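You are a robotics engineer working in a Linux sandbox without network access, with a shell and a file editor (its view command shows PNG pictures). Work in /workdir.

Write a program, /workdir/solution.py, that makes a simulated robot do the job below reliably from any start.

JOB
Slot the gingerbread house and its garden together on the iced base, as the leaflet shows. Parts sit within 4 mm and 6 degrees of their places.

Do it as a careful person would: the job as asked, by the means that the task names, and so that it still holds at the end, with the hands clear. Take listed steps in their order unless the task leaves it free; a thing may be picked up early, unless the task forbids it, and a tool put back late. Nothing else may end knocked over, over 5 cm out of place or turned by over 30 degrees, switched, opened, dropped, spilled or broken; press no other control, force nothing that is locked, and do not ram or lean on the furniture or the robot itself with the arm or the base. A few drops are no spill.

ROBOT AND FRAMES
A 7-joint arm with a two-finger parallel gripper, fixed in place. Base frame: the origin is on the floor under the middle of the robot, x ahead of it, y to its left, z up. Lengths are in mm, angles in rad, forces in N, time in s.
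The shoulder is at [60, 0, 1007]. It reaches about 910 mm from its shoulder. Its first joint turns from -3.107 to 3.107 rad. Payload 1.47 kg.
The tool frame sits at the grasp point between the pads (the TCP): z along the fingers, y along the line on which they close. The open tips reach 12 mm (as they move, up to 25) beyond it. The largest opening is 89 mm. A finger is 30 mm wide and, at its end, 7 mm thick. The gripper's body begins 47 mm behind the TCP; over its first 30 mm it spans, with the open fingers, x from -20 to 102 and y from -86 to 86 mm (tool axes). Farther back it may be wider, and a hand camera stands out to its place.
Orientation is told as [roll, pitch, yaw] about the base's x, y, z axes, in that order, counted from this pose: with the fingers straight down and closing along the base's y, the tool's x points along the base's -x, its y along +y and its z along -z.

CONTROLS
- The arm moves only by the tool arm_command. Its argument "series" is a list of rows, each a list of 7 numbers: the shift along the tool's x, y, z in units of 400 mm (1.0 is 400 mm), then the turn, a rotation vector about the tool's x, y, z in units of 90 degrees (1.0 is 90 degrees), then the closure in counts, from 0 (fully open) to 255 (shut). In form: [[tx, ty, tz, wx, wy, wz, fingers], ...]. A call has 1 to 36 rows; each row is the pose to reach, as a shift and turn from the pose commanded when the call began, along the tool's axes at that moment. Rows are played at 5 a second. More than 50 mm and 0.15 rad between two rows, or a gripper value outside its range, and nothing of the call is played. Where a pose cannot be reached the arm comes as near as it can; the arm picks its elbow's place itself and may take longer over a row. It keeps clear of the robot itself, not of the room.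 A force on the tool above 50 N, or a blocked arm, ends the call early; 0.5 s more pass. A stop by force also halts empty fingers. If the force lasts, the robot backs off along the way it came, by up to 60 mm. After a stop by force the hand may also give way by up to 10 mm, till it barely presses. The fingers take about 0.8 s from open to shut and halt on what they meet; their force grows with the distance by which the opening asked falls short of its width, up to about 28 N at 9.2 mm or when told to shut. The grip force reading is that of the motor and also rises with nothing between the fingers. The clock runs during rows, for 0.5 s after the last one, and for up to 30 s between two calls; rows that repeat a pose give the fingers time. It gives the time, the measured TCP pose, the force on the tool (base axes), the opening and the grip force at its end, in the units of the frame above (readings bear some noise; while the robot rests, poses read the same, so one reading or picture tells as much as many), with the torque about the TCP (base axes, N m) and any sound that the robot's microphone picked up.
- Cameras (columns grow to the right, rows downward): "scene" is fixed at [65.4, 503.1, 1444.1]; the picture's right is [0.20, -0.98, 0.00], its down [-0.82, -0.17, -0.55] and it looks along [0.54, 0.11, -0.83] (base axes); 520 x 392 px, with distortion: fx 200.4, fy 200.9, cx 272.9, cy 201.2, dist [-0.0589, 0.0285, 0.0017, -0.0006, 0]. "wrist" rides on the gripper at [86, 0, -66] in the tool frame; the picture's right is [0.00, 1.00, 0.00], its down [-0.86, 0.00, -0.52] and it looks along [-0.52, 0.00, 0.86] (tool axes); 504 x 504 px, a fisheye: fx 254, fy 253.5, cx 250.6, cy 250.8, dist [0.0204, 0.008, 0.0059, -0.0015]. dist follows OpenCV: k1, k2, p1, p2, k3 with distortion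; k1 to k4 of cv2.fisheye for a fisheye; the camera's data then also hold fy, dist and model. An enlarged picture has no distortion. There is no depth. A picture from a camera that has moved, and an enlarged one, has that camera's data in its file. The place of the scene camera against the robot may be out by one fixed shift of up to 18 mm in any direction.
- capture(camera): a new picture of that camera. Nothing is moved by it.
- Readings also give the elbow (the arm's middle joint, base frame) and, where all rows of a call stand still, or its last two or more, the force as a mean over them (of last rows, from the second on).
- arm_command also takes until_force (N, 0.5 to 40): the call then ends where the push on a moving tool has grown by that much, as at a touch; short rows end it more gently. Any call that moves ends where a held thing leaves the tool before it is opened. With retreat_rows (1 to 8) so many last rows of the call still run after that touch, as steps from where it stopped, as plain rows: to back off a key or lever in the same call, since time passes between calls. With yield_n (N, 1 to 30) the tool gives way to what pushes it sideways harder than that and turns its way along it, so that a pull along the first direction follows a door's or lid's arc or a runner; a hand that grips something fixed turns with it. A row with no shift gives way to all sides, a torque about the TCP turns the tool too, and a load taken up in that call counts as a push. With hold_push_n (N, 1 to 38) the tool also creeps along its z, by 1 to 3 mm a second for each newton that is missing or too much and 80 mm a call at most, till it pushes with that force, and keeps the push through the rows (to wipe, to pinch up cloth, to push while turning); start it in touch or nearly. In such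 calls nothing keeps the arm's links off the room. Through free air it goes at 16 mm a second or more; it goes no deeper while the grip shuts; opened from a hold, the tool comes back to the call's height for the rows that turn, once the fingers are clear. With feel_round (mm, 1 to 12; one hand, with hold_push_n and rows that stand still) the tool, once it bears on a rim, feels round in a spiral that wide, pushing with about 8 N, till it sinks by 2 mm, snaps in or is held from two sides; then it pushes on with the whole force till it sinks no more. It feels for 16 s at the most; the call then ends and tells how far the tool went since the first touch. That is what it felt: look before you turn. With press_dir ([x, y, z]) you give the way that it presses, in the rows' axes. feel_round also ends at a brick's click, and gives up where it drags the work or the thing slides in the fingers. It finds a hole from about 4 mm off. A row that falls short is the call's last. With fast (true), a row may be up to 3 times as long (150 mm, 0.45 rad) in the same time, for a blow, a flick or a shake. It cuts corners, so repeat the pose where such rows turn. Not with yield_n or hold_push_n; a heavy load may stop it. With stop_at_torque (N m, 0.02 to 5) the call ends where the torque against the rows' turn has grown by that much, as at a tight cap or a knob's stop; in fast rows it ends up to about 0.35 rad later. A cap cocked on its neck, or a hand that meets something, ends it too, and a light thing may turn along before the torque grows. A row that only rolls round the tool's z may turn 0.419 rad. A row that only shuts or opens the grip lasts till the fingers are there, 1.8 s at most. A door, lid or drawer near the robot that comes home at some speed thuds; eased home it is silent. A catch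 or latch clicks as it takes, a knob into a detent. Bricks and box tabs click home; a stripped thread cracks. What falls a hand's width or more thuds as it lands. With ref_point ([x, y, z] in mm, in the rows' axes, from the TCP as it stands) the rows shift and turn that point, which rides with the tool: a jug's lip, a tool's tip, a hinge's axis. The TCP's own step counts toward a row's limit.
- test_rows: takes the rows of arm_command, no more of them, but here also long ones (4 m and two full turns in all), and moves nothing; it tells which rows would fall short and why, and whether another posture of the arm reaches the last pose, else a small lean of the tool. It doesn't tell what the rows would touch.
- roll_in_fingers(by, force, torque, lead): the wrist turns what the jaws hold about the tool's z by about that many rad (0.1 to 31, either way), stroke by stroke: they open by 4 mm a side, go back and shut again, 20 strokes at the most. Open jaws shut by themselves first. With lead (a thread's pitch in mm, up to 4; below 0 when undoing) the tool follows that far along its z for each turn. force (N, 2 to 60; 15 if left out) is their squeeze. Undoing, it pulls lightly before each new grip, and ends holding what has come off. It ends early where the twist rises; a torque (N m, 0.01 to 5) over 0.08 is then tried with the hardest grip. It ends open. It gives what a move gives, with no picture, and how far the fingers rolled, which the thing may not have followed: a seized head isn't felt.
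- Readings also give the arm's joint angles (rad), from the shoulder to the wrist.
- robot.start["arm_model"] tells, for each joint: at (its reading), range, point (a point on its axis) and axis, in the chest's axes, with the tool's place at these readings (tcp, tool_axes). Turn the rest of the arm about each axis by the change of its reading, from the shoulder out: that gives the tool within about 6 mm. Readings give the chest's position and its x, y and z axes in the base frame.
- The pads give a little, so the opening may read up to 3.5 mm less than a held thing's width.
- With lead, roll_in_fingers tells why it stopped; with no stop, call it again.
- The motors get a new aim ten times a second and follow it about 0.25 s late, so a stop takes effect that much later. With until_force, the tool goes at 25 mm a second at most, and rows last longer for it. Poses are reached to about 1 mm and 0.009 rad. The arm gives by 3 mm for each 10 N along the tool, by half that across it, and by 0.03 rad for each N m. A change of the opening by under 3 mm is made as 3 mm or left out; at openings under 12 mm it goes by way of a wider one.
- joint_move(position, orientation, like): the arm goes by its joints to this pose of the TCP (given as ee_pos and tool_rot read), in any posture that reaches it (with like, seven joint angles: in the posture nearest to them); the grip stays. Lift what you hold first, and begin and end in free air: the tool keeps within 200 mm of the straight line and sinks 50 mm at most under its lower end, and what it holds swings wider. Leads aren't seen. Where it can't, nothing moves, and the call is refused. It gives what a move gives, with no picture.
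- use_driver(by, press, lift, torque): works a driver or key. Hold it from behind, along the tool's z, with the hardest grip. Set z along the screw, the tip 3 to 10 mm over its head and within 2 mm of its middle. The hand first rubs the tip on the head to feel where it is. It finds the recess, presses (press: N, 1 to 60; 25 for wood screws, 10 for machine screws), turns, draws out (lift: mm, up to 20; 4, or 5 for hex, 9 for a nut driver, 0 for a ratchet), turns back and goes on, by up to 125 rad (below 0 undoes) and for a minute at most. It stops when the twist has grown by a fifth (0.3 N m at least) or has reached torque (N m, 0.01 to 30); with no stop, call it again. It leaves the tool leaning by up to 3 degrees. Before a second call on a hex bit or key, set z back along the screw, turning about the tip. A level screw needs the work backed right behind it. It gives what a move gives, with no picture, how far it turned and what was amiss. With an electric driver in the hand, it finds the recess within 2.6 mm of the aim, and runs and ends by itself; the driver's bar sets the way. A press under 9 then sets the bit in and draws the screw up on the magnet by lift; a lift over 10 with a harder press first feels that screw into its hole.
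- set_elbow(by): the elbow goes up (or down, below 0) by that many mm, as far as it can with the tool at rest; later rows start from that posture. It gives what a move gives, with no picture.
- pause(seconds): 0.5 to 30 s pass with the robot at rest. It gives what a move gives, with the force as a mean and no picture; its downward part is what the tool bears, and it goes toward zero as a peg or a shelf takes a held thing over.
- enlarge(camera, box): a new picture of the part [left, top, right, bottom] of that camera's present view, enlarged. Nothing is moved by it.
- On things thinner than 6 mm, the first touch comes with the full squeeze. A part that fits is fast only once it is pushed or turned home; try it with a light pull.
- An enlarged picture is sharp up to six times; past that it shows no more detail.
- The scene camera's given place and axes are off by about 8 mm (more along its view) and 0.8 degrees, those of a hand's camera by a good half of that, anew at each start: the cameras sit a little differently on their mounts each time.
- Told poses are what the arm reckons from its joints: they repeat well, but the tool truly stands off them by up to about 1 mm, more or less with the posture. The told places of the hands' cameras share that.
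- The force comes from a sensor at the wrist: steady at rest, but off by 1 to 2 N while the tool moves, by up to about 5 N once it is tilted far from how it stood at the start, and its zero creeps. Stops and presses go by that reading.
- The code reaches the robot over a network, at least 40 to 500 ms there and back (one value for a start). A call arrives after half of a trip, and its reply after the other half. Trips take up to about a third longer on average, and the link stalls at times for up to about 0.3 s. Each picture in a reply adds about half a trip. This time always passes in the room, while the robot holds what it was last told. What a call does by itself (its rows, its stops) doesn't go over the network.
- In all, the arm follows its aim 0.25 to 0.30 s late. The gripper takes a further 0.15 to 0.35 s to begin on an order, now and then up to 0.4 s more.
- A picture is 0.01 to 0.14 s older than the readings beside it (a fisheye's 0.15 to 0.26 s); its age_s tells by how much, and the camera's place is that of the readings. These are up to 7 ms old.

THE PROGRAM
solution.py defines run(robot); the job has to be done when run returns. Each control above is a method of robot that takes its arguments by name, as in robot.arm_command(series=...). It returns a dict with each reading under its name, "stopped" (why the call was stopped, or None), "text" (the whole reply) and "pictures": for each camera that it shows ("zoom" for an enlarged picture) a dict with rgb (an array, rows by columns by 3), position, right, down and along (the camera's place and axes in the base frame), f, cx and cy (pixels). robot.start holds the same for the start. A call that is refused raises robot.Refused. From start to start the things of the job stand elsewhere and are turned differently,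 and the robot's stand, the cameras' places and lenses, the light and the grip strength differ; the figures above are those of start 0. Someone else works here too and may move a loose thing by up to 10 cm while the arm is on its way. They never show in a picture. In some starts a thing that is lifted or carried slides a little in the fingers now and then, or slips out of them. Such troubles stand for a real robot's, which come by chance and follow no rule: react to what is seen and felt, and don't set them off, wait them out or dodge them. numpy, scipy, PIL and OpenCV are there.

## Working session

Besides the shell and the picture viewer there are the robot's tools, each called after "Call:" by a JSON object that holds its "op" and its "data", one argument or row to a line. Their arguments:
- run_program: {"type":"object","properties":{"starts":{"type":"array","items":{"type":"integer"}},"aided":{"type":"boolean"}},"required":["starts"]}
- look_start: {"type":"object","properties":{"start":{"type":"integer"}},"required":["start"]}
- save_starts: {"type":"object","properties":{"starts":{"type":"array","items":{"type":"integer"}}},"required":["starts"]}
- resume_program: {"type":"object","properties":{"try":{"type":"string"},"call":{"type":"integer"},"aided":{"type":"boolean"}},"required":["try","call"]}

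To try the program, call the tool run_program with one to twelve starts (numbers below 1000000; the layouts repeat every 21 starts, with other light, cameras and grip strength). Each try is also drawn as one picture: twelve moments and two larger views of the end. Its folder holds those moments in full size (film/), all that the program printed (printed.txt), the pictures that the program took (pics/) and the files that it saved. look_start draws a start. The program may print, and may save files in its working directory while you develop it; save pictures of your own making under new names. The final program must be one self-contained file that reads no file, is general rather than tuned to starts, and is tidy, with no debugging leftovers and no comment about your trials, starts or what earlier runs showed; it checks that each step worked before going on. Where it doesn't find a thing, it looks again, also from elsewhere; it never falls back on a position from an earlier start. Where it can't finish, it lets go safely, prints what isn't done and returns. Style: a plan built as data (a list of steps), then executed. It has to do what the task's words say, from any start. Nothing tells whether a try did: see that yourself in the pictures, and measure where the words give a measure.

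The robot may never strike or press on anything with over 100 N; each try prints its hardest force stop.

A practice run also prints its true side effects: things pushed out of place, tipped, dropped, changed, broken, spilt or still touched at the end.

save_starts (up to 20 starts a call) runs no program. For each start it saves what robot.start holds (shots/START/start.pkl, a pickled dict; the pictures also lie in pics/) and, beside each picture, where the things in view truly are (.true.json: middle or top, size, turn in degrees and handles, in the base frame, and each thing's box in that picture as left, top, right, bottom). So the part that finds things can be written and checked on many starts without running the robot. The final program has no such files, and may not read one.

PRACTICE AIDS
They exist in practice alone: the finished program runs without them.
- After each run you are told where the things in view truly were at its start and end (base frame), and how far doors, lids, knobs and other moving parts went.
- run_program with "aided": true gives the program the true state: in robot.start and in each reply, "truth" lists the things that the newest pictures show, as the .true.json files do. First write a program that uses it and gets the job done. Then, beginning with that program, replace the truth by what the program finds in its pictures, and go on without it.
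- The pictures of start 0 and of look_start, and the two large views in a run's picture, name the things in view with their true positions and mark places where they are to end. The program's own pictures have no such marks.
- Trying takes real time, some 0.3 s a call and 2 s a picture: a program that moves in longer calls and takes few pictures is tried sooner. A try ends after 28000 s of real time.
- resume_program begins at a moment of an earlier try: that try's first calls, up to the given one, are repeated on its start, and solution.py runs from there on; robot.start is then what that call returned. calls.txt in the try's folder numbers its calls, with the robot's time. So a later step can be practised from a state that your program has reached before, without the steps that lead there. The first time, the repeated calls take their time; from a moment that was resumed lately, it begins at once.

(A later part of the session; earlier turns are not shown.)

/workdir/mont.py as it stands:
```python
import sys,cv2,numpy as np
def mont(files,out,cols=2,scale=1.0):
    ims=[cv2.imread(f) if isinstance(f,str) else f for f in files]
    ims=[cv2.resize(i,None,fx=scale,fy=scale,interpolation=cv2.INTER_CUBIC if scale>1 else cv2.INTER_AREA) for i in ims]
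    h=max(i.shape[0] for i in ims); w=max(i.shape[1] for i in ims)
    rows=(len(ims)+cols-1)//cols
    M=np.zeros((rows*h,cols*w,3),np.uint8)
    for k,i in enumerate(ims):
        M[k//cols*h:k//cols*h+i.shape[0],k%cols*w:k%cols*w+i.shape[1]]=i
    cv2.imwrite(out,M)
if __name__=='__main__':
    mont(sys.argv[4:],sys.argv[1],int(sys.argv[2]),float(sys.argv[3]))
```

```bash
cd /workdir && cat src/70_scene.py src/80_build.py
```

```text
# ---------------------------------------------------------------------------------------------
# Looking, and getting about
# ---------------------------------------------------------------------------------------------

class Eyes:
    """Takes the pictures."""

    def __init__(self, robot, arm):
        self.robot, self.arm, self.wide = robot, arm, robot.start["pictures"]
        self.told_mount = inverse(arm.pose) @ told_pose(self.wide["wrist"])
        self.cameras = {"wrist": Camera(self.told_mount), "scene": Camera(np.eye(4))}
        for name, camera in self.cameras.items():
            camera.gains = grey_gains(self.wide[name]["rgb"])

    def view(self, name, picture):
        carrier = Frame(self.arm.pose if name == "wrist" else told_pose(picture))
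        shape = hand(round(self.arm.opening))[name == "scene"]
        return View(picture, self.cameras[name], carrier, Body("hand", shape, self.arm.pose))

    def look(self, name, points=None):
        """A view from that camera, enlarged round the points where they are in sight."""
        wide = self.view(name, self.wide[name])
        places = np.zeros((0, 2)) if points is None else wide.project(points)
        places = places[wide.shows(places, 0)]
        if len(places):
            size = int(np.clip(np.ptp(places, axis=0).max(), 84, 300))
            corner = np.clip((places.min(0) + places.max(0) - size) / 2, 0, (wide.width - size, wide.height - size))
            left, top = corner.astype(int).tolist()
            picture = self.robot.enlarge(camera=name, box=[left, top, left + size, top + size])["pictures"]["zoom"]
        else:
            picture = self.robot.capture(camera=name)["pictures"][name]
        if name == "wrist":
            self.arm.tool.local = told_pose(picture) @ inverse(self.told_mount)
        return self.view(name, picture)


def around(body, margin):
    """The corners of a box round the body."""
    return carry(body.pose, list(product(*zip(body.shape.low - margin, body.shape.high + margin))))


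class Mover:
    """Takes the hand, and what it holds, from place to place without touching anything."""

    ROOM = 16.0

    def __init__(self, arm, bodies):
        self.arm, self.kinematics, self.bodies = arm, arm.kinematics, bodies

    def room(self, poses, cap=ROOM):
        arm, poses = self.arm, np.reshape(poses, (-1, 4, 4))
        others = [body for body in self.bodies if not body.rides_on(arm.tool)]
        moving = [(hand(round(arm.opening))[1], np.eye(4))]
        moving += [(body.shape, inverse(arm.pose) @ body.pose) for body in self.bodies if body.rides_on(arm.tool)]
        return np.min([clearance(shape, poses @ T, others, cap) for shape, T in moving], 0)

    def passable(self, poses, room):
        steps = np.array(steps_through(poses, 12, 0.08))
        return self.kinematics.strain(steps).max() < np.inf and self.room(steps, room + 0.1).min() >= room

    def ways_out(self, T):
        """Poses in free air to which a straight move leads from the pose, with their distances."""
        room = min(6, self.room(T)[0]) - 1
        for lift, pull in product((0, 35, 70, 110, 160, 230), (0, 60, 140)):
            way = shift(*(lift * Z - pull * self.kinematics.outward(T[:3, 3]))) @ T
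            if self.kinematics.strain(way) < np.inf and self.room(way)[0] >= self.ROOM:
                if lift + pull == 0 or self.kinematics.stretch(T) > 640 or self.passable([T, way], room):
                    yield lift + 1.5 * pull, way

    def route(self, goal):
        arm = self.arm
        (posture,), (awkward,) = self.kinematics.postures(goal)
        if awkward == np.inf:
            raise Trouble("a pose is out of reach")
        windings, (distance, angle) = arm.windings(goal, posture), apart(arm.pose, goal)
        if distance < 130 and angle < 0.5 and not windings:
            if self.passable([arm.pose, goal], min(6, *self.room([arm.pose, goal])) - 1.5):
                return [goal]
        pairs = product(self.ways_out(arm.pose), self.ways_out(goal))
        for (_, out), (_, back) in sorted(pairs, key=lambda pair: pair[0][0] + pair[1][0]):
            sweep = arm.sweep(out, back, windings)
            if self.passable(sweep, self.ROOM - 1):
                return sweep + [goal]
        raise Trouble("no way is free")

    def travel(self, goal):
        if self.kinematics.swivel(self.arm.joints) > 0.35:
            self.arm.raise_elbow()
        if not self.arm.follow(self.route(goal)):
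            raise Trouble("the arm didn't get through")

    def vantages(self, point, distances):
        """Goes to one pose after another from which the hand camera sees the point, each from a new side."""
        outward, used = bearing(self.kinematics.outward(point)), []
        leans = [(0, 0), (40, 0), (55, 0)] + [(25, towards) for towards in range(0, 360, 60)]
        turns = np.array([tool_turn(outward + yaw * DEG, lean * DEG, outward + towards * DEG)
                          for yaw in range(-140, 141, 35) for lean, towards in leans])

        def angles(A, B):
            return np.arccos(np.clip((np.einsum("kij,ij->k", A[:, :3, :3], B[:3, :3]) - 1) / 2, -1, 1))

        for distance in distances:
            poses = shift(*point) @ turns @ shift(-45, 0, 66 - distance)
            costs = self.kinematics.postures(poses)[1] + 0.5 * leaning(poses) + 0.3 * angles(poses, self.arm.pose)
            for T in used:
                costs += 2 * ramp(-angles(poses, T), -1.6, 0) + 3 * ramp(poses[:, :3, 2] @ T[:3, 2], 0.8, 1)
            costs[self.room(poses, 30) < 30] = np.inf
            for k in np.argsort(costs)[:min(6, np.isfinite(costs).sum())]:
                try:
                    self.travel(poses[k])
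                except Trouble:
                    continue
                used.append(poses[k])
                yield
                break

    def overview(self, heading, lean):
        """Goes high up, to look over the table in that direction."""
        shoulder = self.kinematics.points[1] * (1, 1, 0)
        T = shift(*shoulder) @ turn(Z, heading) @ shift(330 + 160 * lean, 0, TABLE_HEIGHT + 370) @ tool_turn(0, lean)
        if self.arm.pose[2, 3] < TABLE_HEIGHT + 340:
            try:
                return self.travel(T)
            except Trouble:
                pass
        if not self.arm.jump(T, self.kinematics.postures(T)[0][0]):
            self.travel(T)


# ---------------------------------------------------------------------------------------------
# Keeping track of where things are
# ---------------------------------------------------------------------------------------------

BOARDS = {"base": (BASE, BASE_MARKS), "rack": (RACK, RACK_MARKS), "tray": (TRAY, TRAY_MARKS)}
ON_TABLE = freedom((5, 5, 1.5), (0.15, 0.15, 1.5))


class Scene:
    """Finds the things on the table and measures them."""

    def __init__(self, eyes, mover):
        self.eyes, self.mover, self.bodies = eyes, mover, mover.bodies
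        self.table = Body("table", TABLE, shift(z=TABLE_HEIGHT))
        self.boards = {name: Body(name, shape, np.eye(4)) for name, (shape, _) in BOARDS.items()}
        self.base, self.leaflet = self.boards["base"], Body("leaflet", LEAFLET, np.eye(4))
        self.parts = [Part(step, step.stock, self.boards[step.board]) if step.board else Part(step, np.eye(4))
                      for step in PLAN]
        self.bodies.append(self.table)

    def load(self, board):
        return [board] + [part for part in self.parts if part.parent is board]

    def know(self, *bodies):
        self.bodies += [body for body in bodies if body not in self.bodies]

    def forget(self, body):
        self.bodies[:] = [other for other in self.bodies if other is not body]

    def fit(self, views, bodies, free, reach, priors=None):
        """A fit in which boards lie level on the table, and the fixed camera may be a little off."""
        level = {board: spot(*board.position[:2], self.table.position[2] + BOARD, bearing(board.pose[:, 0]))
                 for board in self.boards.values() if board in free}
        fixed = self.eyes.cameras["scene"]
        if any(view.camera is fixed for view in views):
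            free = {fixed: freedom(1.5, 0.02)} | free
        return Fit(views, bodies, free, self.bodies, reach, level | (priors or {}))

    def look_over(self, turns, lean=25):
        """Wide views of the table from high up, round the direction of the base."""
        heading, views = bearing(self.mover.kinematics.outward(self.base.position)), []
        for angle in turns:
            self.mover.overview(heading + angle * DEG, lean * DEG)
            views.append(self.eyes.look("wrist"))
        return views

    def survey(self):
        """Finds the boards and the leaflet, and calibrates both cameras on them."""
        eyes, height = self.eyes, self.table.position[2]
        first = [eyes.view(name, picture) for name, picture in eyes.wide.items()]
        self.base.local = max((vote([view], BASE_MARKS, height) for view in first), key=lambda found: found[0])[1]
        views = self.look_over((0,), 50) + self.look_over((40, 0, -40))
        self.guess_boards(views)
        self.leaflet.local = vote(views, LEAFLET_MARKS, height, 100, 6)[1]
        if clearance(LEAFLET, self.leaflet.pose, self.boards.values(), 5)[0] > -5:
            self.know(self.leaflet)
        for board in self.boards.values():
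            self.find_board(board, self.calibrate if board is self.base else self.measure_board)
        self.calibrate_fixed_camera()
        return views

    def guess_boards(self, views):
        for name, board in self.boards.items():
            board.local = vote(views, BOARDS[name][1], self.table.position[2])[1] @ shift(z=BOARD)
            self.know(*self.load(board))

    def find_board(self, board, measure):
        """Measures a board where it should be; if it isn't there, looks for it, farther round each time."""
        for turns in ((0, 40, -40), (80, 20, -20, -80), (120, 60, -60, -120)):
            if measure(board):
                return
            views = self.look_over(turns)
            board.local = vote(views, BOARDS[board.name][1], self.table.position[2])[1] @ shift(z=BOARD)
        if not measure(board):
            raise Trouble(f"the {board.name} isn't to be seen")

    def calibrate(self, base):
        """Measures the base from several sides, and with it the hand camera's mount and colour cast."""
        camera, views, fit = self.eyes.cameras["wrist"], [], None
        for _ in self.mover.vantages(base.position, (320, 220, 220, 220)):
            views.append(self.eyes.look("wrist", around(base, 10)))
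            if len(views) == 1:
                self.balance(views[0])
                if self.fit(views, [base], {base: freedom(10, (0.5, 0.5, 3))}, 14).support(base)[1] < 0.5:
                    return False
        if len(views) > 2:
            fit = self.fit(views, [base], {base: freedom(10, (0.05, 0.05, 3)), camera: freedom(5, 0.6)}, 10,
                           {camera: self.eyes.told_mount})
            self.table.local = shift(z=base.position[2] - BOARD)
        return fit is not None and fit.support(base)[1] > 0.6

    def balance(self, view):
        """Sets a camera's gains so that the icing on the base is white."""
        cells = np.array(list(product(range(-120, 121, 4), range(-100, 101, 4), [0])))
        places = view.project(carry(self.base.pose, cells))
        columns, rows = places[view.shows(places)].astype(int).T
        if len(rows) > 200:
            view.camera.gains = grey_gains(view.picture["rgb"][rows, columns])
            view.balance()

    def calibrate_fixed_camera(self):
        camera = self.eyes.cameras["scene"]
        views = [self.eyes.look("scene", around(board, 25)) for board in self.boards.values()]
        self.balance(views[0])
        for view in views:
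            view.balance()
        seen, guessed = vote(views[:1], BASE_MARKS, self.table.position[2])
        offset = self.base.position - guessed[:3, 3] - BOARD * Z
        if seen > 0.5 and np.linalg.norm(offset) < 50:
            camera.local = shift(*(offset @ views[0].pose[:3, :3]))
        bodies = [body for board in self.boards.values() for body in self.load(board)]
        self.fit(views, bodies, {camera: freedom(15, 1)}, 14, {camera: np.eye(4)})

    def measure_board(self, board):
        """Measures a board and what stands on it from above. Tells whether it is there."""
        for _ in self.mover.vantages(carry(board.pose, board.shape.centre), (320, 260)):
            view = self.eyes.look("wrist", around(board, 20))
            fit = self.fit([view], self.load(board), {board: freedom((10, 10, 1.5), (0.15, 0.15, 3))}, 16)
            if np.divide(*np.sum([(found, found / (share + 1e-9)) for found, share in
                                  map(fit.support, self.load(board))], 0) + (0, 1)) > 0.5:
                return True
        return False

    def measure(self, part, play=freedom((2, 2, 0.7), (1.5, 1.5, 4)), reach=6.0, cameras=("wrist",)):
        """Measures a part where it should be, with its board. Tells whether it is there."""
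        board = part.parent
        free = {part: play} | ({board: ON_TABLE} if board else {})
        before = {frame: frame.local for frame in free}
        views = [self.eyes.look(name, around(part, 30)) for name in cameras]
        found, share = self.fit(views, self.load(board) if board else [part], free, reach).support(part)
        if found < 15 or share < 0.4:
            for frame in free:
                frame.local = before[frame]
        return found >= 15 and share >= 0.4

    def measure_held(self, part, play, reach, cameras):
        """Measures how the part lies in the fingers and how the base lies under it."""
        goal = Body("", part.shape, self.base.pose @ part.step.place)
        near = [body for body in self.load(self.base)[1:] if np.linalg.norm(body.position - goal.position) < 110]
        points = {"wrist": np.r_[around(part, 8), around(goal, 20)], "scene": around(goal, 70)}
        views = [self.eyes.look(name, points[name]) for name in cameras]
        free = {self.base: ON_TABLE, part.parent: play} | {body: freedom(0.5, 0.3) for body in near}
        fit = self.fit(views, [self.base, part] + near, free, reach)
        return fit.support(part, views[0]), fit.support(self.base, views[0])

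    def find(self, part, views):
        """Finds a part that is on no board, from the patches of its colour in the wide views."""
        self.forget(part)
        for turns in ((20, -20, -65, 65), (0, 45, 100, -45, -100), ()):
            for point in self.hunches(part, views)[:5]:
                if self.identify(part, point):
                    return self.know(part)
            views = self.look_over(turns)
        raise Trouble(f"the {part.name} isn't to be seen")

    def hunches(self, part, views):
        """Points within reach where the views show the part's colour, the likeliest first."""
        known, height = [body for body in self.bodies if body is not self.table], self.table.position[2] + 35
        found = [(min(area, 400) / 400, point) for view in views
                 for area, point in patches(view, part.kind.colour, known, height)
                 if 60 < area < 2.5 * part.shape.radius ** 2
                 and 250 < np.linalg.norm((point - self.mover.kinematics.points[1])[:2]) < 950]
        ranked = sorted(found, key=lambda one: -sum(weight for weight, point in found
                                                    if np.linalg.norm(point - one[1]) < 45))
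        points = []
        for _, point in ranked:
            if all(np.linalg.norm(point - other) > 45 for other in points):
                points.append(point)
        return points

    def identify(self, part, point):
        """Looks closely whether the part is near the point, and measures how it lies."""
        shape, views, table = part.shape, [], self.table.position[2]
        box = point + 2 * shape.radius * np.array(list(product((-1, 1), (-1, 1), (-0.5, 0.5))))
        for _ in self.mover.vantages(point, (220, 220)):
            views.append(self.eyes.look("wrist", box))
        if not views:
            return False
        rests = [np.eye(4)] + [turn(Z, yaw * DEG) @ turn(X, 96 * DEG) for yaw in range(0, 360, 10)]
        eye, best = views[0].pose[:3, 3], (0, 0, None)
        for T in likely_poses(views[0], shape, rests, point * (1, 1, 0) + (table + 22) * Z, 3):
            sight = carry(T, shape.centre) - eye
            part.put(shift(*(sight * (table - carry(T, shape.points)[:, 2].min()) / sight[2])) @ T)
            free = {part: freedom(6, (8, 8, 1))}
            found, share = Fit(views, [part], free, self.bodies + [part], 7).support(part)
            best = max(best, (share, found, part.pose), key=lambda result: result[0])
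        if best[0] > 0.4:
            part.put(best[2])
            self.find_nose(part, views)
        return best[0] > 0.4

    def find_nose(self, snowman, views):
        """Turns the snowman about his axis to where the views show his nose. Tells whether they do."""
        angles, nose = np.arange(0, 360, 1.5) * DEG, np.array([(0, -y, 38) for y in (12.2, 13.2, 14.2)])
        points = carry_many(snowman.pose @ np.array([turn(Z, angle) for angle in angles]), nose)
        score = np.zeros(len(angles))
        for view in views:
            depth, _ = view.trace(points[:, 1], [Body("", Shape(*SNOWMAN.solids[:-1]), snowman.pose)])
            clear = depth > np.linalg.norm(points[:, 1] - view.pose[:3, 3], axis=1)
            score += clear * likeness(ORANGE, view.sample(view.project(points))).mean(1)
        score = gaussian_filter1d(score, 2.5, mode="wrap")
        if score.max() > 0.25:
            snowman.local = snowman.local @ turn(Z, angles[score.argmax()])
        return score.max() > 0.25


# ---------------------------------------------------------------------------------------------
# Doing the steps
# ---------------------------------------------------------------------------------------------

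class Builder:
    """Carries out the plan."""

    def __init__(self, robot):
        self.arm = Arm(robot)
        self.kinematics = self.arm.kinematics
        self.mover = Mover(self.arm, [])
        self.scene = Scene(Eyes(robot, self.arm), self.mover)
        self.base = self.scene.base

    def prepare(self):
        self.arm.fingers(gap_for(THICK))
        views = self.scene.survey()
        for part in self.scene.parts:
            if part.step.board is None:
                self.scene.find(part, views)
        self.draw_rack_near()

    def draw_rack_near(self):
        """Pulls the rack round a little by one of its parts, if its far parts are hard to reach."""
        rack, kinematics = self.scene.boards["rack"], self.kinematics
        load = self.scene.load(rack)
        others = [body for body in self.scene.bodies if body not in load and body is not self.scene.table]
        far = [part for part in load[1:] if part.kind in (WALLS, GABLES)]
        middle = shift(*RACK.centre)

        def moved(x, y, degrees):
            return rack.pose @ middle @ spot(x, y, 0, degrees * DEG) @ inverse(middle)

        def effort(x, y, degrees):
            total = 3 * any((x, y, degrees)) + np.hypot(x, y) / 30 + abs(degrees) / 15
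            for part in far:
                grips, _, costs = grips_of(part.kind)
                poses = moved(x, y, degrees) @ part.local @ grips[grips[:, 2, 2] < -0.7]
                total += np.min(costs[grips[:, 2, 2] < -0.7] + 2 * leaning(poses)
                                + 2 * kinematics.strain(shift(z=25) @ poses))
            return total

        shifts = [(0, 0)] + [tuple(point) for radius in (20, 38) for point in circle(radius, 0, 0, 7, np.pi, 2 * np.pi)]
        moves = sorted(((*point, degrees) for point in shifts for degrees in range(-21, 22, 7)),
                       key=lambda move: effort(*move))
        for move in moves[:moves.index((0, 0, 0))]:
            way = steps_through([rack.pose, moved(*move)], 8, 0.05)
            if clearance(RACK, way, others, 7).min() >= min(6, clearance(RACK, rack.pose, others, 7)[0] - 1):
                return self.drag(rack, way[-1])

    def drag(self, board, goal):
        """Slides a board over the table by a part that stands in it."""
        load, move = self.scene.load(board), inverse(board.pose) @ goal
        others = [body for body in self.scene.bodies if body not in load]
        for handle in [part for part in load[1:] if part.kind is FENCES]:
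            transfer = choose_transfer(self.kinematics, handle, [goal @ handle.local], 0, others)
            if transfer:
                self.grasp(handle, transfer)
                way = steps_through([board.pose, board.pose @ move], 2, 0.01)
                self.arm.follow([T @ handle.local @ transfer.grip for T in way], step=3, swing=0.02, until_force=25)
                board.local = self.arm.pose @ inverse(handle.local @ transfer.grip)
                self.let_go(transfer.width)
                return self.scene.find_board(board, self.scene.measure_board)

    def grasp(self, part, transfer):
        """Looks at the part on the way to it, and closes the fingers on it."""
        arm = self.arm
        arm.fingers(gap_for(transfer.width))
        for back in (2.5 * STANDOFF, STANDOFF):
            T = part.pose @ transfer.grip @ shift(z=-back)
            if back == STANDOFF or self.kinematics.postures(T)[1][0] < np.inf:
                self.mover.travel(T)
                if not self.scene.measure(part):
                    raise Trouble(f"the {part.name} isn't where it was")
        T = part.pose @ transfer.grip
        if not arm.follow([T @ shift(z=4 - STANDOFF), T], step=4.5, until_force=7):
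            self.let_go(transfer.width)
            raise Trouble(f"the fingers met something at the {part.name}")
        arm.fingers(0)
        if not -3.6 < arm.opening - transfer.width < 1.5:
            self.let_go(transfer.width)
            raise Trouble(f"the fingers missed the {part.name}")

    def let_go(self, width):
        self.arm.fingers(gap_for(width))
        self.arm.follow([self.arm.aim @ shift(z=-STANDOFF)], step=10)

    def move(self, part):
        """Takes the part from where it is to its place."""
        arm, step = self.arm, part.step
        goals = [self.base.pose @ step.place @ T for T in part.kind.symmetries]
        transfer = choose_transfer(self.kinematics, part, goals, step.entry, self.scene.bodies)
        if transfer is None:
            raise Trouble(f"no grip suits the {part.name}")
        place = inverse(self.base.pose) @ transfer.goal
        self.grasp(part, transfer)
        part.local, part.parent = inverse(transfer.grip) , Frame(np.eye(4), arm.tool)
        if not arm.follow([shift(z=DEPTH + 9) @ arm.aim], step=4):
            raise Trouble(f"the {part.name} didn't come up")
        self.seat(part, place)
        part.put(part.pose, self.base)
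        self.let_go(transfer.width)
        if not self.scene.measure(part, freedom(2, 3), 4):
            raise Trouble(f"the {part.name} isn't where it was put")

    def seat(self, part, place):
        """Brings the held part over its place, lines it up by sight and lowers it by touch."""
        arm, entry = self.arm, part.step.entry
        flat = part.kind not in (ROOFS, SNOWMEN)

        def over(height, x=0.0, y=0.0):
            return self.base.pose @ place @ shift(x, y, height) @ inverse(part.pose) @ arm.pose

        def height():
            return between(self.base.pose @ place, part.pose)[2]

        def look(slip, reach, *cameras):
            play = freedom((slip, 0.5, slip), (0.7, slip, 0.7) if flat else slip)
            self.scene.measure_held(part, play, reach, cameras)

        def square(level):
            for _ in range(4):
                if apart(arm.pose, over(level))[1] > 0.17 * DEG:
                    arm.settle(over(level), (self.base.pose @ place)[:3, 2])

        def lower(level, step, x=0.0, y=0.0):
            return arm.follow([over(height() - 1, x, y), over(level, x, y)], step=step, until_force=4.5)

        self.mover.travel(over(entry + 13))
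        look(4, 8, "wrist", "scene")
        arm.follow([over(entry + 8), over(entry + 4)], step=4)
        look(0.5, 2.5, "wrist")
        square(entry + 4)
        for x, y in [(0, 0), (0, 0), (0, 0.5), (0, -0.5), (1, 0), (-1, 0), (0, 0), (2, 0), (-2, 0)]:
            if height() > DEPTH + 10 and lower(DEPTH + 4, 2.5, x, y):
                look(0.5, 2.5, "wrist")
                square(DEPTH + 4)
            if height() < DEPTH + 10:
                lower(-1.5, 1.3, x, y)
            if height() < 2:
                return
            level = height() + 4
            arm.follow([over(level)], step=2)
            look(2, 4, "wrist", "scene")
            square(level)
        raise Trouble(f"the {part.name} won't go in")

    def build(self):
        self.prepare()
        for part in self.scene.parts:
            self.move(part)


def run(robot):
    Builder(robot).build()
```

```bash
cd /workdir && cat /tmp/t.py; cat dev/hooks.py dev/S.py dev/ed.py dev/t9.py
```

```text
__name__='x'; exec(open('/workdir/dev/t9.py').read())
from scipy.ndimage import maximum_filter
truth={1:(380,322),2:(765,70),3:(552,3),4:(578,-405),5:(548,-372),6:(545,-365),8:(590,-100),10:(534,-46)}
ims=[]
for i in (1,2,3,4,5,6,8,10):
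    o,views,boards,parts,V=load(i); s,T=vote(views[:4],LEAFLET_MARKS,740,100,6); tz=o['table'][2,3]
    leaf=Body('l',LEAFLET,T); known=list(boards.values())+[leaf]
    P=np.concatenate([MAP,np.full(MAP.shape[:2]+(1,),tz+10)],-1)
    ok=np.min([b.shape.distance(carry(inverse(b.pose),P),30)-(20 if b is leaf else 0) for b in known],0)>8
    r=np.hypot(MAP[...,0]-60,MAP[...,1]); ok&=(r>250)&(r<950)
    tot=0; cnt=0
    for v in views[:4]:
        pl=v.project(P+[0,0,18]); px=np.log(v.sample(pl)+.15)
        m=v.shows(pl,8)&(v.sample(pl,v.cover(list(boards.values())+parts+[v.hand],4)|v.cover([leaf],20))==0)
        m=cv2.erode(np.uint8(m),np.ones((3,3)))
        gx,gy=np.gradient(px,axis=(0,1)); n=np.sqrt((gx*gx+gy*gy).sum(-1,keepdims=True)); k=m[...,None]/np.maximum(n,.35)*.35; gx,gy=gx*k,gy*k
        a,b,c=(cv2.GaussianBlur(np.float32(x.sum(-1)),None,3.5) for x in (gx*gx,gx*gy,gy*gy))
        e=np.sqrt(np.maximum((a+c)/2-np.hypot((a-c)/2,b),0)); w=cv2.GaussianBlur(np.float32(m),None,3.5)
        tot=tot+e; cnt=cnt+w
    s=tot/(cnt+1)*ok; pk=np.argwhere((s==maximum_filter(s,19))&(s>0.02)); pk=pk[np.argsort(-s[tuple(pk.T)])][:6]
    print(i,truth[i],[(*MAP[tuple(p)].astype(int).tolist(),round(float(s[tuple(p)]),3)) for p in pk])
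    ims.append(np.uint8(np.clip(s[::-1,::-1,None]*[1800]*3 if 0 else np.repeat(s[::-1,::-1,None],3,2)*1800,0,255)))
mont(ims,'v/a.png',4,.8)


# ---- development hooks ----
import pickle, traceback, time as _time
np.set_printoptions(precision=2, suppress=True, linewidth=200)
DEV = dict(n=0, t=0.0, truth={}, log=open('dev.log', 'w'))
def LOG(*a):
    print('%6.1f' % DEV['t'], *a, file=DEV['log'], flush=True)
def dg(s): return np.r_[s[:3], s[3:] / DEG]
def _draw(view, outlines):
    im = np.ascontiguousarray(view.picture['rgb'][..., ::-1]).copy()
    for o in outlines:
        if o.view is not view: continue
        u = view.project(carry(o.body.pose, o.points)); m = o.matched()
        for p, g in zip(u, m):
            cv2.circle(im, tuple(np.clip(np.round(p * 4), -9999, 9999).astype(int).tolist()), 4, (255, 255, 0) if g > .3 else (255, 0, 255), -1, cv2.LINE_AA, 2)
    return cv2.resize(im, (504, 504 * im.shape[0] // im.shape[1]))
_fit = Fit.__init__
def _fit2(self, views, bodies, free, scenery, reach, priors=None):
    before = {f: f.local for f in free}; t0 = _time.process_time()
    DEV['n'] += 1
    _fit(self, views, bodies, free, scenery, reach, priors)
    ims = [_draw(v, self.outlines) for v in views[:4]]; h = max(i.shape[0] for i in ims)
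    cv2.imwrite('fit%03d.jpg' % DEV['n'], np.hstack([np.pad(i, ((0, h - i.shape[0]), (0, 0), (0, 0))) for i in ims]), [1, 88])
    sup = ' '.join('%s %d/%.2f' % (b.name.replace(' ', '_'), *self.support(b)) for b in bodies if self.support(b)[0] > 0 or b in free or b.parent in free and type(b.parent) is Frame)
    LOG('  fit%03d' % DEV['n'], '%.1fs' % (_time.process_time() - t0), sup[:230])
    for f in list(free)[:3]:
        LOG('       ', getattr(f, 'name', type(f).__name__), dg(between(before[f], f.local)), ('in hand %s sd %s' % (dg(between(np.eye(4), f.local)), dg(self.spread(f)))) if type(f) is Frame else '')
Fit.__init__ = _fit2
_vote = vote
def vote(views, pattern, *a):
    s, T = _vote(views, pattern, *a); LOG('  vote', len(views), len(pattern), '%.2f' % s, T[:2, 3], '%.0f' % (bearing(T[:, 0]) / DEG)); return s, T
_take = Arm.take
def _take2(self, reply, aim=None):
    DEV['t'] = reply['t']; DEV['reply'] = reply; _take(self, reply, aim)
    if self.stopped: LOG('  STOP', str(self.stopped)[:70], reply['ft_force'], 'w', self.opening)
    elif aim is not None and apart(aim, self.pose)[0] > 3: LOG('  SHORT', dg(between(aim, self.pose)), self.joints, reply['text'][:200])
Arm.take = _take2
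_choose = choose_transfer
def choose_transfer(k, part, *a):
    t0 = _time.process_time(); tr = _choose(k, part, *a)
    LOG('  grip', None if tr is None else (tr.grip[:3, 3].round(), tr.grip[:3, 0].round(1), 'lean %.0f %.0f cost %.1f' % (lean_of(part.pose @ tr.grip) / DEG, lean_of(tr.goal @ tr.grip) / DEG, tr.cost)), '%.1fs' % (_time.process_time() - t0)); return tr
def _wrap(cls, name, after=None):
    f = getattr(cls, name)
    def g(self, *a, **k):
        r = f(self, *a, **k); after(self, a, k, r); return r
    setattr(cls, name, g)
def _held(arm):
    B = DEV['B']
    for p in B.scene.parts:
        if p.rides_on(arm.tool):
            return min((dg(between(B.base.pose @ p.step.place @ y, p.pose)) for y in p.kind.symmetries), key=lambda s: abs(s[3:]).max())
_wrap(Arm, 'follow', lambda s, a, k, r: k.get('until_force') and LOG('  guarded', r, _held(s), DEV['reply']['ft_force']))
_wrap(Arm, 'settle', lambda s, a, k, r: LOG('  settle', _held(s)))
_wrap(Arm, 'fingers', lambda s, a, k, r: a[0] == 0 and LOG('  closed', s.opening, 'joints', s.joints))
_wrap(Scene, 'measure_held', lambda s, a, k, r: LOG('  held', _held(s.mover.arm), 'w', s.mover.arm.opening))
_wrap(Scene, 'hunches', lambda s, a, k, r: LOG('  hunches', np.round(r[:6]).tolist()))
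_wrap(Scene, 'find_nose', lambda s, a, k, r: LOG('  nose', r, a[0].position, a[0].pose[:3, 2], '%.1f' % (bearing(a[0].pose[:, 0]) / DEG)))
_wrap(Builder, 'drag', lambda s, a, k, r: LOG('  dragged, off goal', dg(between(a[1], a[0].pose))))
_route = Mover.route
def _route2(self, goal):
    t0 = _time.process_time(); r = _route(self, goal)
    if len(r) > 1: LOG('  route', (r[0][:3, 3] - self.arm.pose[:3, 3]).round(), (r[-2][:3, 3] - goal[:3, 3]).round(), '%.1fs' % (_time.process_time() - t0))
    return r
Mover.route = _route2
_move = Builder.move
def _move2(self, part, *a):
    LOG('MOVE', part.name); r = _move(self, part, *a)
    LOG('DONE', part.name, min((dg(between(self.base.pose @ part.step.place @ y, part.pose)) for y in part.kind.symmetries), key=lambda s: abs(s[3:]).max())); return r
Builder.move = _move2
_trouble = Trouble.__init__
def _trouble2(self, *a): LOG('TROUBLE', *a); _trouble(self, *a)
Trouble.__init__ = _trouble2
_init = Builder.__init__
def _init2(self, robot): DEV['B'] = self; _init(self, robot)
Builder.__init__ = _init2
_run = run
def run(robot):
    try: _run(robot)
    except Exception as e:
        LOG(traceback.format_exc()); print('EXC', repr(e))
_elbow = Arm.raise_elbow
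def _elbow2(self):
    q, t = self.joints, DEV['t']; _elbow(self); LOG('  elbow', q, self.joints, '%.1fs' % (DEV['t'] - t))
Arm.raise_elbow = _elbow2
_wrap(Arm, 'jump', lambda s, a, k, r: LOG('  jump', r, s.joints))
def pack(v): return dict(pic=v.picture, cam='wrist' if v.camera is DEV['B'].scene.eyes.cameras['wrist'] else 'scene', carrier=v.carrier.local, hand=v.hand.local, w=round(DEV['B'].arm.opening))
"""offline helpers on top of the sources"""
import glob,sys,os,json,pickle,time
for _f in sorted(glob.glob('/workdir/src/[0-9]*.py')): exec(compile(open(_f).read(),_f,'exec'),globals())
sys.path.insert(0,'/workdir')
from mont import mont
np.set_printoptions(precision=2,suppress=True,linewidth=200)
def loadpic(f):
    d=json.load(open(f[:-4]+'.json'))
    for k in ('position','right','down','along','dist'):
        if k in d: d[k]=np.array(d[k],float)
    d['rgb']=cv2.imread(f)[...,::-1].copy(); d['file']=f; return d
def loadrun(r,kind=''):
    return [loadpic(f) for f in sorted(glob.glob(f'/workdir/runs/{r}/pics/*{kind}.png'),key=lambda f:int(os.path.basename(f).split('_')[0]))]
MOUNT0=pose(Rotation.from_matrix(np.array([[0,1,0],[-0.8557,0,-0.5175],[-0.5175,0,0.8557]]).T).as_matrix(),[86.15,0.1,-66.4])
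def wview(pic,cam,w=89):
    tool=Frame(told_pose(pic)@inverse(MOUNT0)); return View(pic,cam,tool,Body('hand',hand(int(round(w)))[0],np.eye(4),tool))
def draw(view,outlines,s=1.0):
    im=cv2.resize(np.ascontiguousarray(view.picture['rgb'][...,::-1]),None,fx=s,fy=s,interpolation=cv2.INTER_CUBIC)
    for o in outlines:
        if o.view is not view: continue
        u=view.project(carry(o.body.pose,o.points)); m=o.matched() if o.places is not None else np.zeros(len(u))
        for k,(p,g) in enumerate(zip(u,m)):
            cv2.circle(im,tuple(np.round(((p+.5)*s-.5)*4).astype(int).tolist()),4,(255,255,0) if g>.3 else (255,0,255),-1,cv2.LINE_AA,2)
    return im
def ortho(view,T,x0,x1,y0,y1,s):
    xs=np.arange(x0,x1,1/s)+.5/s; ys=np.arange(y1,y0,-1/s)-.5/s
    A,B=np.meshgrid(xs,ys); u=view.project(carry(T,np.stack([A,B,0*A],-1))).astype(np.float32)
    return cv2.remap(np.ascontiguousarray(view.picture['rgb'][...,::-1]),u[...,0],u[...,1],cv2.INTER_CUBIC)
def grid(im,x0,x1,y0,y1,s,step=10,lab=20):
    ov=im.copy()
    for x in range(int(np.ceil(x0/step))*step,int(x1)+1,step):
        u=int(round((x-x0)*s-.5)); cv2.line(ov,(u,0),(u,im.shape[0]),(255,255,0),1)
    for y in range(int(np.ceil(y0/step))*step,int(y1)+1,step):
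        v=int(round((y1-y)*s-.5)); cv2.line(ov,(0,v),(im.shape[1],v),(255,255,0),1)
    im=cv2.addWeighted(ov,0.3,im,0.7,0)
    for x in range(int(np.ceil(x0/lab))*lab,int(x1)+1,lab): cv2.putText(im,str(x),(int((x-x0)*s)+1,12),0,0.4,(0,255,255),1)
    for y in range(int(np.ceil(y0/lab))*lab,int(y1)+1,lab): cv2.putText(im,str(y),(1,int((y1-y)*s)-2),0,0.4,(0,255,255),1)
    return im
def sub(f,a,b,n=1):
    f='/workdir/src/'+f; s=open(f).read(); assert s.count(a)>=1,(f,a); assert n!=1 or s.count(a)==1,(f,a,s.count(a)); open(f,'w').write(s.replace(a,b))
exec(open('/workdir/dev/S.py').read())
def load(i,r='013'):
    o=pickle.load(open(f'/workdir/runs/{r}_start{i}/out.pkl','rb')); cams={}
    for n,(l,g) in o['cams'].items(): cams[n]=Camera(l); cams[n].gains=g
    V=lambda d:View(d['pic'],cams[d['cam']],Frame(d['carrier']),Body('h',hand(d['w'])[d['cam']=='scene'],d['hand']))
    boards={n:Body(n,BOARDS[n][0],T) for n,T in o['boards'].items()}
    parts=[Part(s,s.stock,boards[s.board]) for s in PLAN if s.board]
    return o,[V(d) for d in o['wide']],boards,parts,V
if __name__=='__main__':
    ims=[]
    for i in (1,2,3,4,5,6,8,10):
        o,views,boards,parts,V=load(i); s,T=vote(views[:4],LEAFLET_MARKS,740,100,6); print(i,'%.2f'%s,T[:2,3],bearing(T[:,0])/DEG)
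        im=views[0].picture['rgb'][...,::-1].copy()
        for (c,w,p) in LEAFLET_MARKS: cv2.circle(im,tuple(views[0].project(carry(T,p)).round().astype(int).tolist()),2,(255,0,255) if w>0 else (255,255,0),-1)
        ims.append(im[:330])
    mont(ims,'v/a.png',4,.95)
```

View /workdir/start0/pics/000_scene.png

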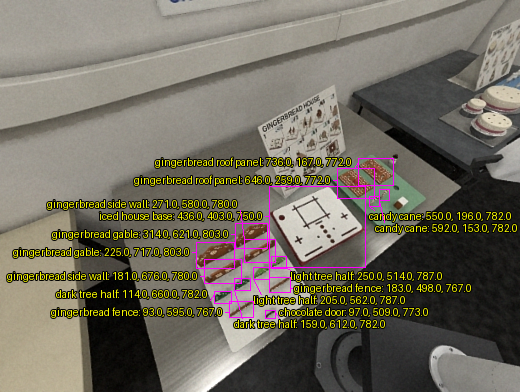

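```bash
cd /workdir && ls v runs runs/013_start2 shots/2 shots/2/pics; cat dev/x10.py; cat shots/2/pics/*scene.true.json | head -c 3000
```

```text
runs:
002_start0
003_start0
004_start0
005_start0
006_start0
007_start0
008_start0
009_start1
010_start7
011_start0
011_start1
012_start0
012_start7
013_start1
013_start10
013_start2
013_start3
013_start4
013_start5
013_start6
013_start8

runs/013_start2:
calls.txt
dev.log
film
film.png
fit001.jpg
fit002.jpg
fit003.jpg
fit004.jpg
fit005.jpg
out.pkl
pics
printed.txt
solution.py

shots/2:
pics
start.pkl

shots/2/pics:
000_scene.json
000_scene.png
000_scene.true.json
000_wrist.json
000_wrist.png
000_wrist.true.json

v:
a.png
b.png
cal0.npy
cam0.pkl
sc.png
wr.png
def run(robot):
    B=Builder(robot); S=B.scene; B.arm.fingers(16); T={}
    def note(r):
        for x in r.get('truth',[]):
            if 'snow' in x['name'] or 'leaf' in x['name']: T[x['name']]=x
        return r
    cap=robot.capture
    class R:
        def capture(s,**k): return note(robot.capture(**k))
        def enlarge(s,**k): return note(robot.enlarge(**k))
    S.eyes.robot=R(); note(robot.start)
    out={}
    try:
        views=S.survey(); out['wide']=[pack(v) for v in views]+[pack(S.eyes.look('scene'))]
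        out['cams']={n:(c.local,c.gains) for n,c in S.eyes.cameras.items()}; out['boards']={n:b.local for n,b in S.boards.items()}
        out['table']=S.table.local; out['close']=[]; out['T']=T
        p=np.array(T['sugar snowman']['centre']); print(T['sugar snowman'],list(T))
        box=p+70*np.array(list(product((-1,1),(-1,1),(-.5,.5))))
        for _ in B.mover.vantages(p,(220,220,220)): out['close'].append(pack(S.eyes.look('wrist',box)))
        out['close'].append(pack(S.eyes.look('scene',box)))
    except Exception as e: LOG(traceback.format_exc()); print('EXC',repr(e))
    pickle.dump(out,open('out.pkl','wb'))
{"time_s": 0.0, "things": [{"name": "iced house base", "centre": [410.0, 432.0, 750.0], "size": [280.0, 230.0, 21.0], "yaw": 137.0, "tilt": 0, "foot_top_z": [740.0, 761.0], "box": [168, 182, 290, 284]}, {"name": "gingerbread side wall", "centre": [157.0, 773.0, 780.0], "size": [112.0, 6.0, 62.0], "yaw": -48.0, "tilt": 0, "foot_top_z": [749.0, 811.0], "box": [361, 287, 424, 309]}, {"name": "gingerbread gable", "centre": [202.0, 814.0, 803.0], "size": [120.0, 6.0, 108.0], "yaw": -48.0, "tilt": 0, "foot_top_z": [749.0, 857.0], "box": [355, 314, 425, 342]}, {"name": "dark tree half", "centre": [90.0, 758.0, 782.0], "size": [54.0, 6.0, 66.0], "yaw": -48.0, "tilt": 0, "foot_top_z": [749.0, 815.0], "box": [391, 272, 420, 282]}, {"name": "light tree half", "centre": [180.0, 659.0, 787.0], "size": [54.0, 6.0, 76.0], "yaw": -48.0, "tilt": 0, "foot_top_z": [749.0, 825.0], "box": [339, 254, 362, 265]}, {"name": "gingerbread fence", "centre": [68.0, 693.0, 767.0], "size": [70.0, 6.0, 36.0], "yaw": -48.0, "tilt": 0, "foot_top_z": [749.0, 785.0], "box": [377, 243, 408, 256]}, {"name": "gingerbread roof panel", "centre": [605.0, 274.0, 772.0], "size": [90.0, 124.0, 24.0],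 "yaw": -45.0, "tilt": 0, "foot_top_z": [760.0, 784.0], "box": [121, 188, 172, 235]}, {"name": "candy cane", "centre": [510.0, 209.0, 782.0], "size": [28.0, 8.0, 66.0], "yaw": -45.0, "tilt": 2, "foot_top_z": [748.0, 816.0], "box": [162, 169, 177, 182]}, {"name": "gingerbread side wall", "centre": [246.0, 675.0, 780.0], "size": [112.0, 6.0, 62.0], "yaw": -48.0, "tilt": 0, "foot_top_z": [749.0, 811.0], "box": [309, 267, 363, 288]}, {"name": "gingerbread gable", "centre": [290.0, 716.0, 803.0], "size": [120.0, 6.0, 108.0], "yaw": -48.0, "tilt": 0, "foot_top_z": [749.0, 857.0], "box": [301, 293, 360, 318]}, {"name": "dark tree half", "centre": [134.0, 709.0, 782.0], "size": [54.0, 6.0, 66.0], "yaw": -48.0, "tilt": 0, "foot_top_z": [749.0, 815.0], "box": [365, 263, 391, 274]}, {"name": "light tree half", "centre": [224.0, 610.0, 787.0], "size": [54.0, 6.0, 76.0], "yaw": -48.0, "tilt": 0, "foot_top_z": [749.0, 825.0], "box": [314, 245, 336, 256]}, {"name": "gingerbread fence", "centre": [157.0, 595.0, 767.0], "size": [70.0, 6.0, 36.0], "yaw": -48.0, "tilt": 0, "foot_top_z": [749.0, 785.0], "box": [329, 228, 357, 239]}, {"name": "gingerbread roof panel", "centre": [696.0, 184.0, 772.0], "size": [90.0, 124.0, 24.0], "yaw": -45.0, "tilt": 0, "foot_top_z": [760.0, 784.0], "box": [83, 178, 135, 222]}, {"name": "candy cane", "centre": [552.0, 167.0, 782.0], "size": [28.0, 8.0, 66.0], "yaw": -45.0, "tilt": 2, "foot_top_z": [748.0, 816.0], "box": [145, 164, 160, 177]}, {"name": "chocolate door", "centre": [72.0, 607.0, 773.0], "size": [30.0, 6.0, 49.0], "yaw": -48.0, "tilt": 0, "foot_top_z": [749.0, 798.0], "box": [363, 217, 379, 227]}]}
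```

```bash
cd /workdir && ls runs/002_start0/pics runs/003_start0/pics | head -60; cat dev/x1.py
```

```text
runs/002_start0/pics:
000_scene.json
000_scene.png
000_wrist.json
000_wrist.png
001_zoom.json
001_zoom.png
002_zoom.json
002_zoom.png
003_zoom.json
003_zoom.png
004_zoom.json
004_zoom.png
005_zoom.json
005_zoom.png
006_zoom.json
006_zoom.png
007_zoom.json
007_zoom.png
008_zoom.json
008_zoom.png
009_zoom.json
009_zoom.png

runs/003_start0/pics:
000_scene.json
000_scene.png
000_wrist.json
000_wrist.png
002_wrist.json
002_wrist.png
003_zoom.json
003_zoom.png
004_zoom.json
004_zoom.png
005_zoom.json
005_zoom.png
006_zoom.json
006_zoom.png
007_zoom.json
007_zoom.png
008_zoom.json
008_zoom.png
010_zoom.json
010_zoom.png
011_zoom.json
011_zoom.png
012_zoom.json
012_zoom.png
013_zoom.json
013_zoom.png
014_zoom.json
014_zoom.png
015_zoom.json
015_zoom.png
018_wrist.json
018_wrist.png
019_zoom.json
019_zoom.png
020_zoom.json
def goto(a,p,R):
    q,n=a.kin.ik(p,R,a.q)
    if n>1:
        best=None
        for t in range(20):
            q,n=a.kin.ik(p,R,np.r_[np.arctan2(p[1],p[0]-60),0,0,1.8,0,1.2,-2]+np.random.randn(7)*0.6)
            if n<1: break
    print('goto',p.round(),n,q.round(2))
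    if n>1: return False
    try: r=a.jmove(p,R,q)
    except a.r.Refused as e: print('refused',e); return False
    print(r['stopped'],a.p-p); return True
def zoom(a,tag,X,half):
    pic=a.snap(tag+'_full') if not hasattr(a,'w') else dict(a.w)
    pic=dict(pic); a.w=pic
    Rc=a.R@CAMR; pic.update(position=a.p+a.R@CAMP,right=Rc[:,0],down=Rc[:,1],along=Rc[:,2])
    u=project(pic,X)[0]; a.snap(tag,[max(0,u[0]-half),max(0,u[1]-half),min(503,u[0]+half),min(503,u[1]+half)])
def run(robot):
    a=Arm(robot); D=np.radians
    c=np.array([715,475,895.])
    goto(a,*look_pose(c,330,D(45),D(25),off=D(15)))
    a.snap('leaf')
    for v in (90,165,240):
        for u in (130,210,290,370): a.snap('leaf',[u-45,v-45+20,u+45,v+45+20])
    b=np.array([436,403,761.])
    for az,el in ((40,85),(40,55),(100,65),(-20,65)):
        if goto(a,*look_pose(b,300,D(az),D(el),off=D(15))):
            zoom(a,'base',b,150)
            for dx in (-60,60):
                for dy in (-55,55): zoom(a,'base',b+Rz(D(-50))@[dx,dy,0],70)
    a.save()
```

```bash
cd /workdir && python3 mont.py v/a.png 4 0.8 $(ls runs/003_start0/pics/0{03,04,05,06,07,08,10,11,12,13,14,15}_zoom.png 2>/dev/null) ; ls runs/003_start0/pics/*.png | wc -l; python3 -c "
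import cv2; print(cv2.imread('v/a.png').shape)"
```

```text
36
(1209, 1612, 3)
```

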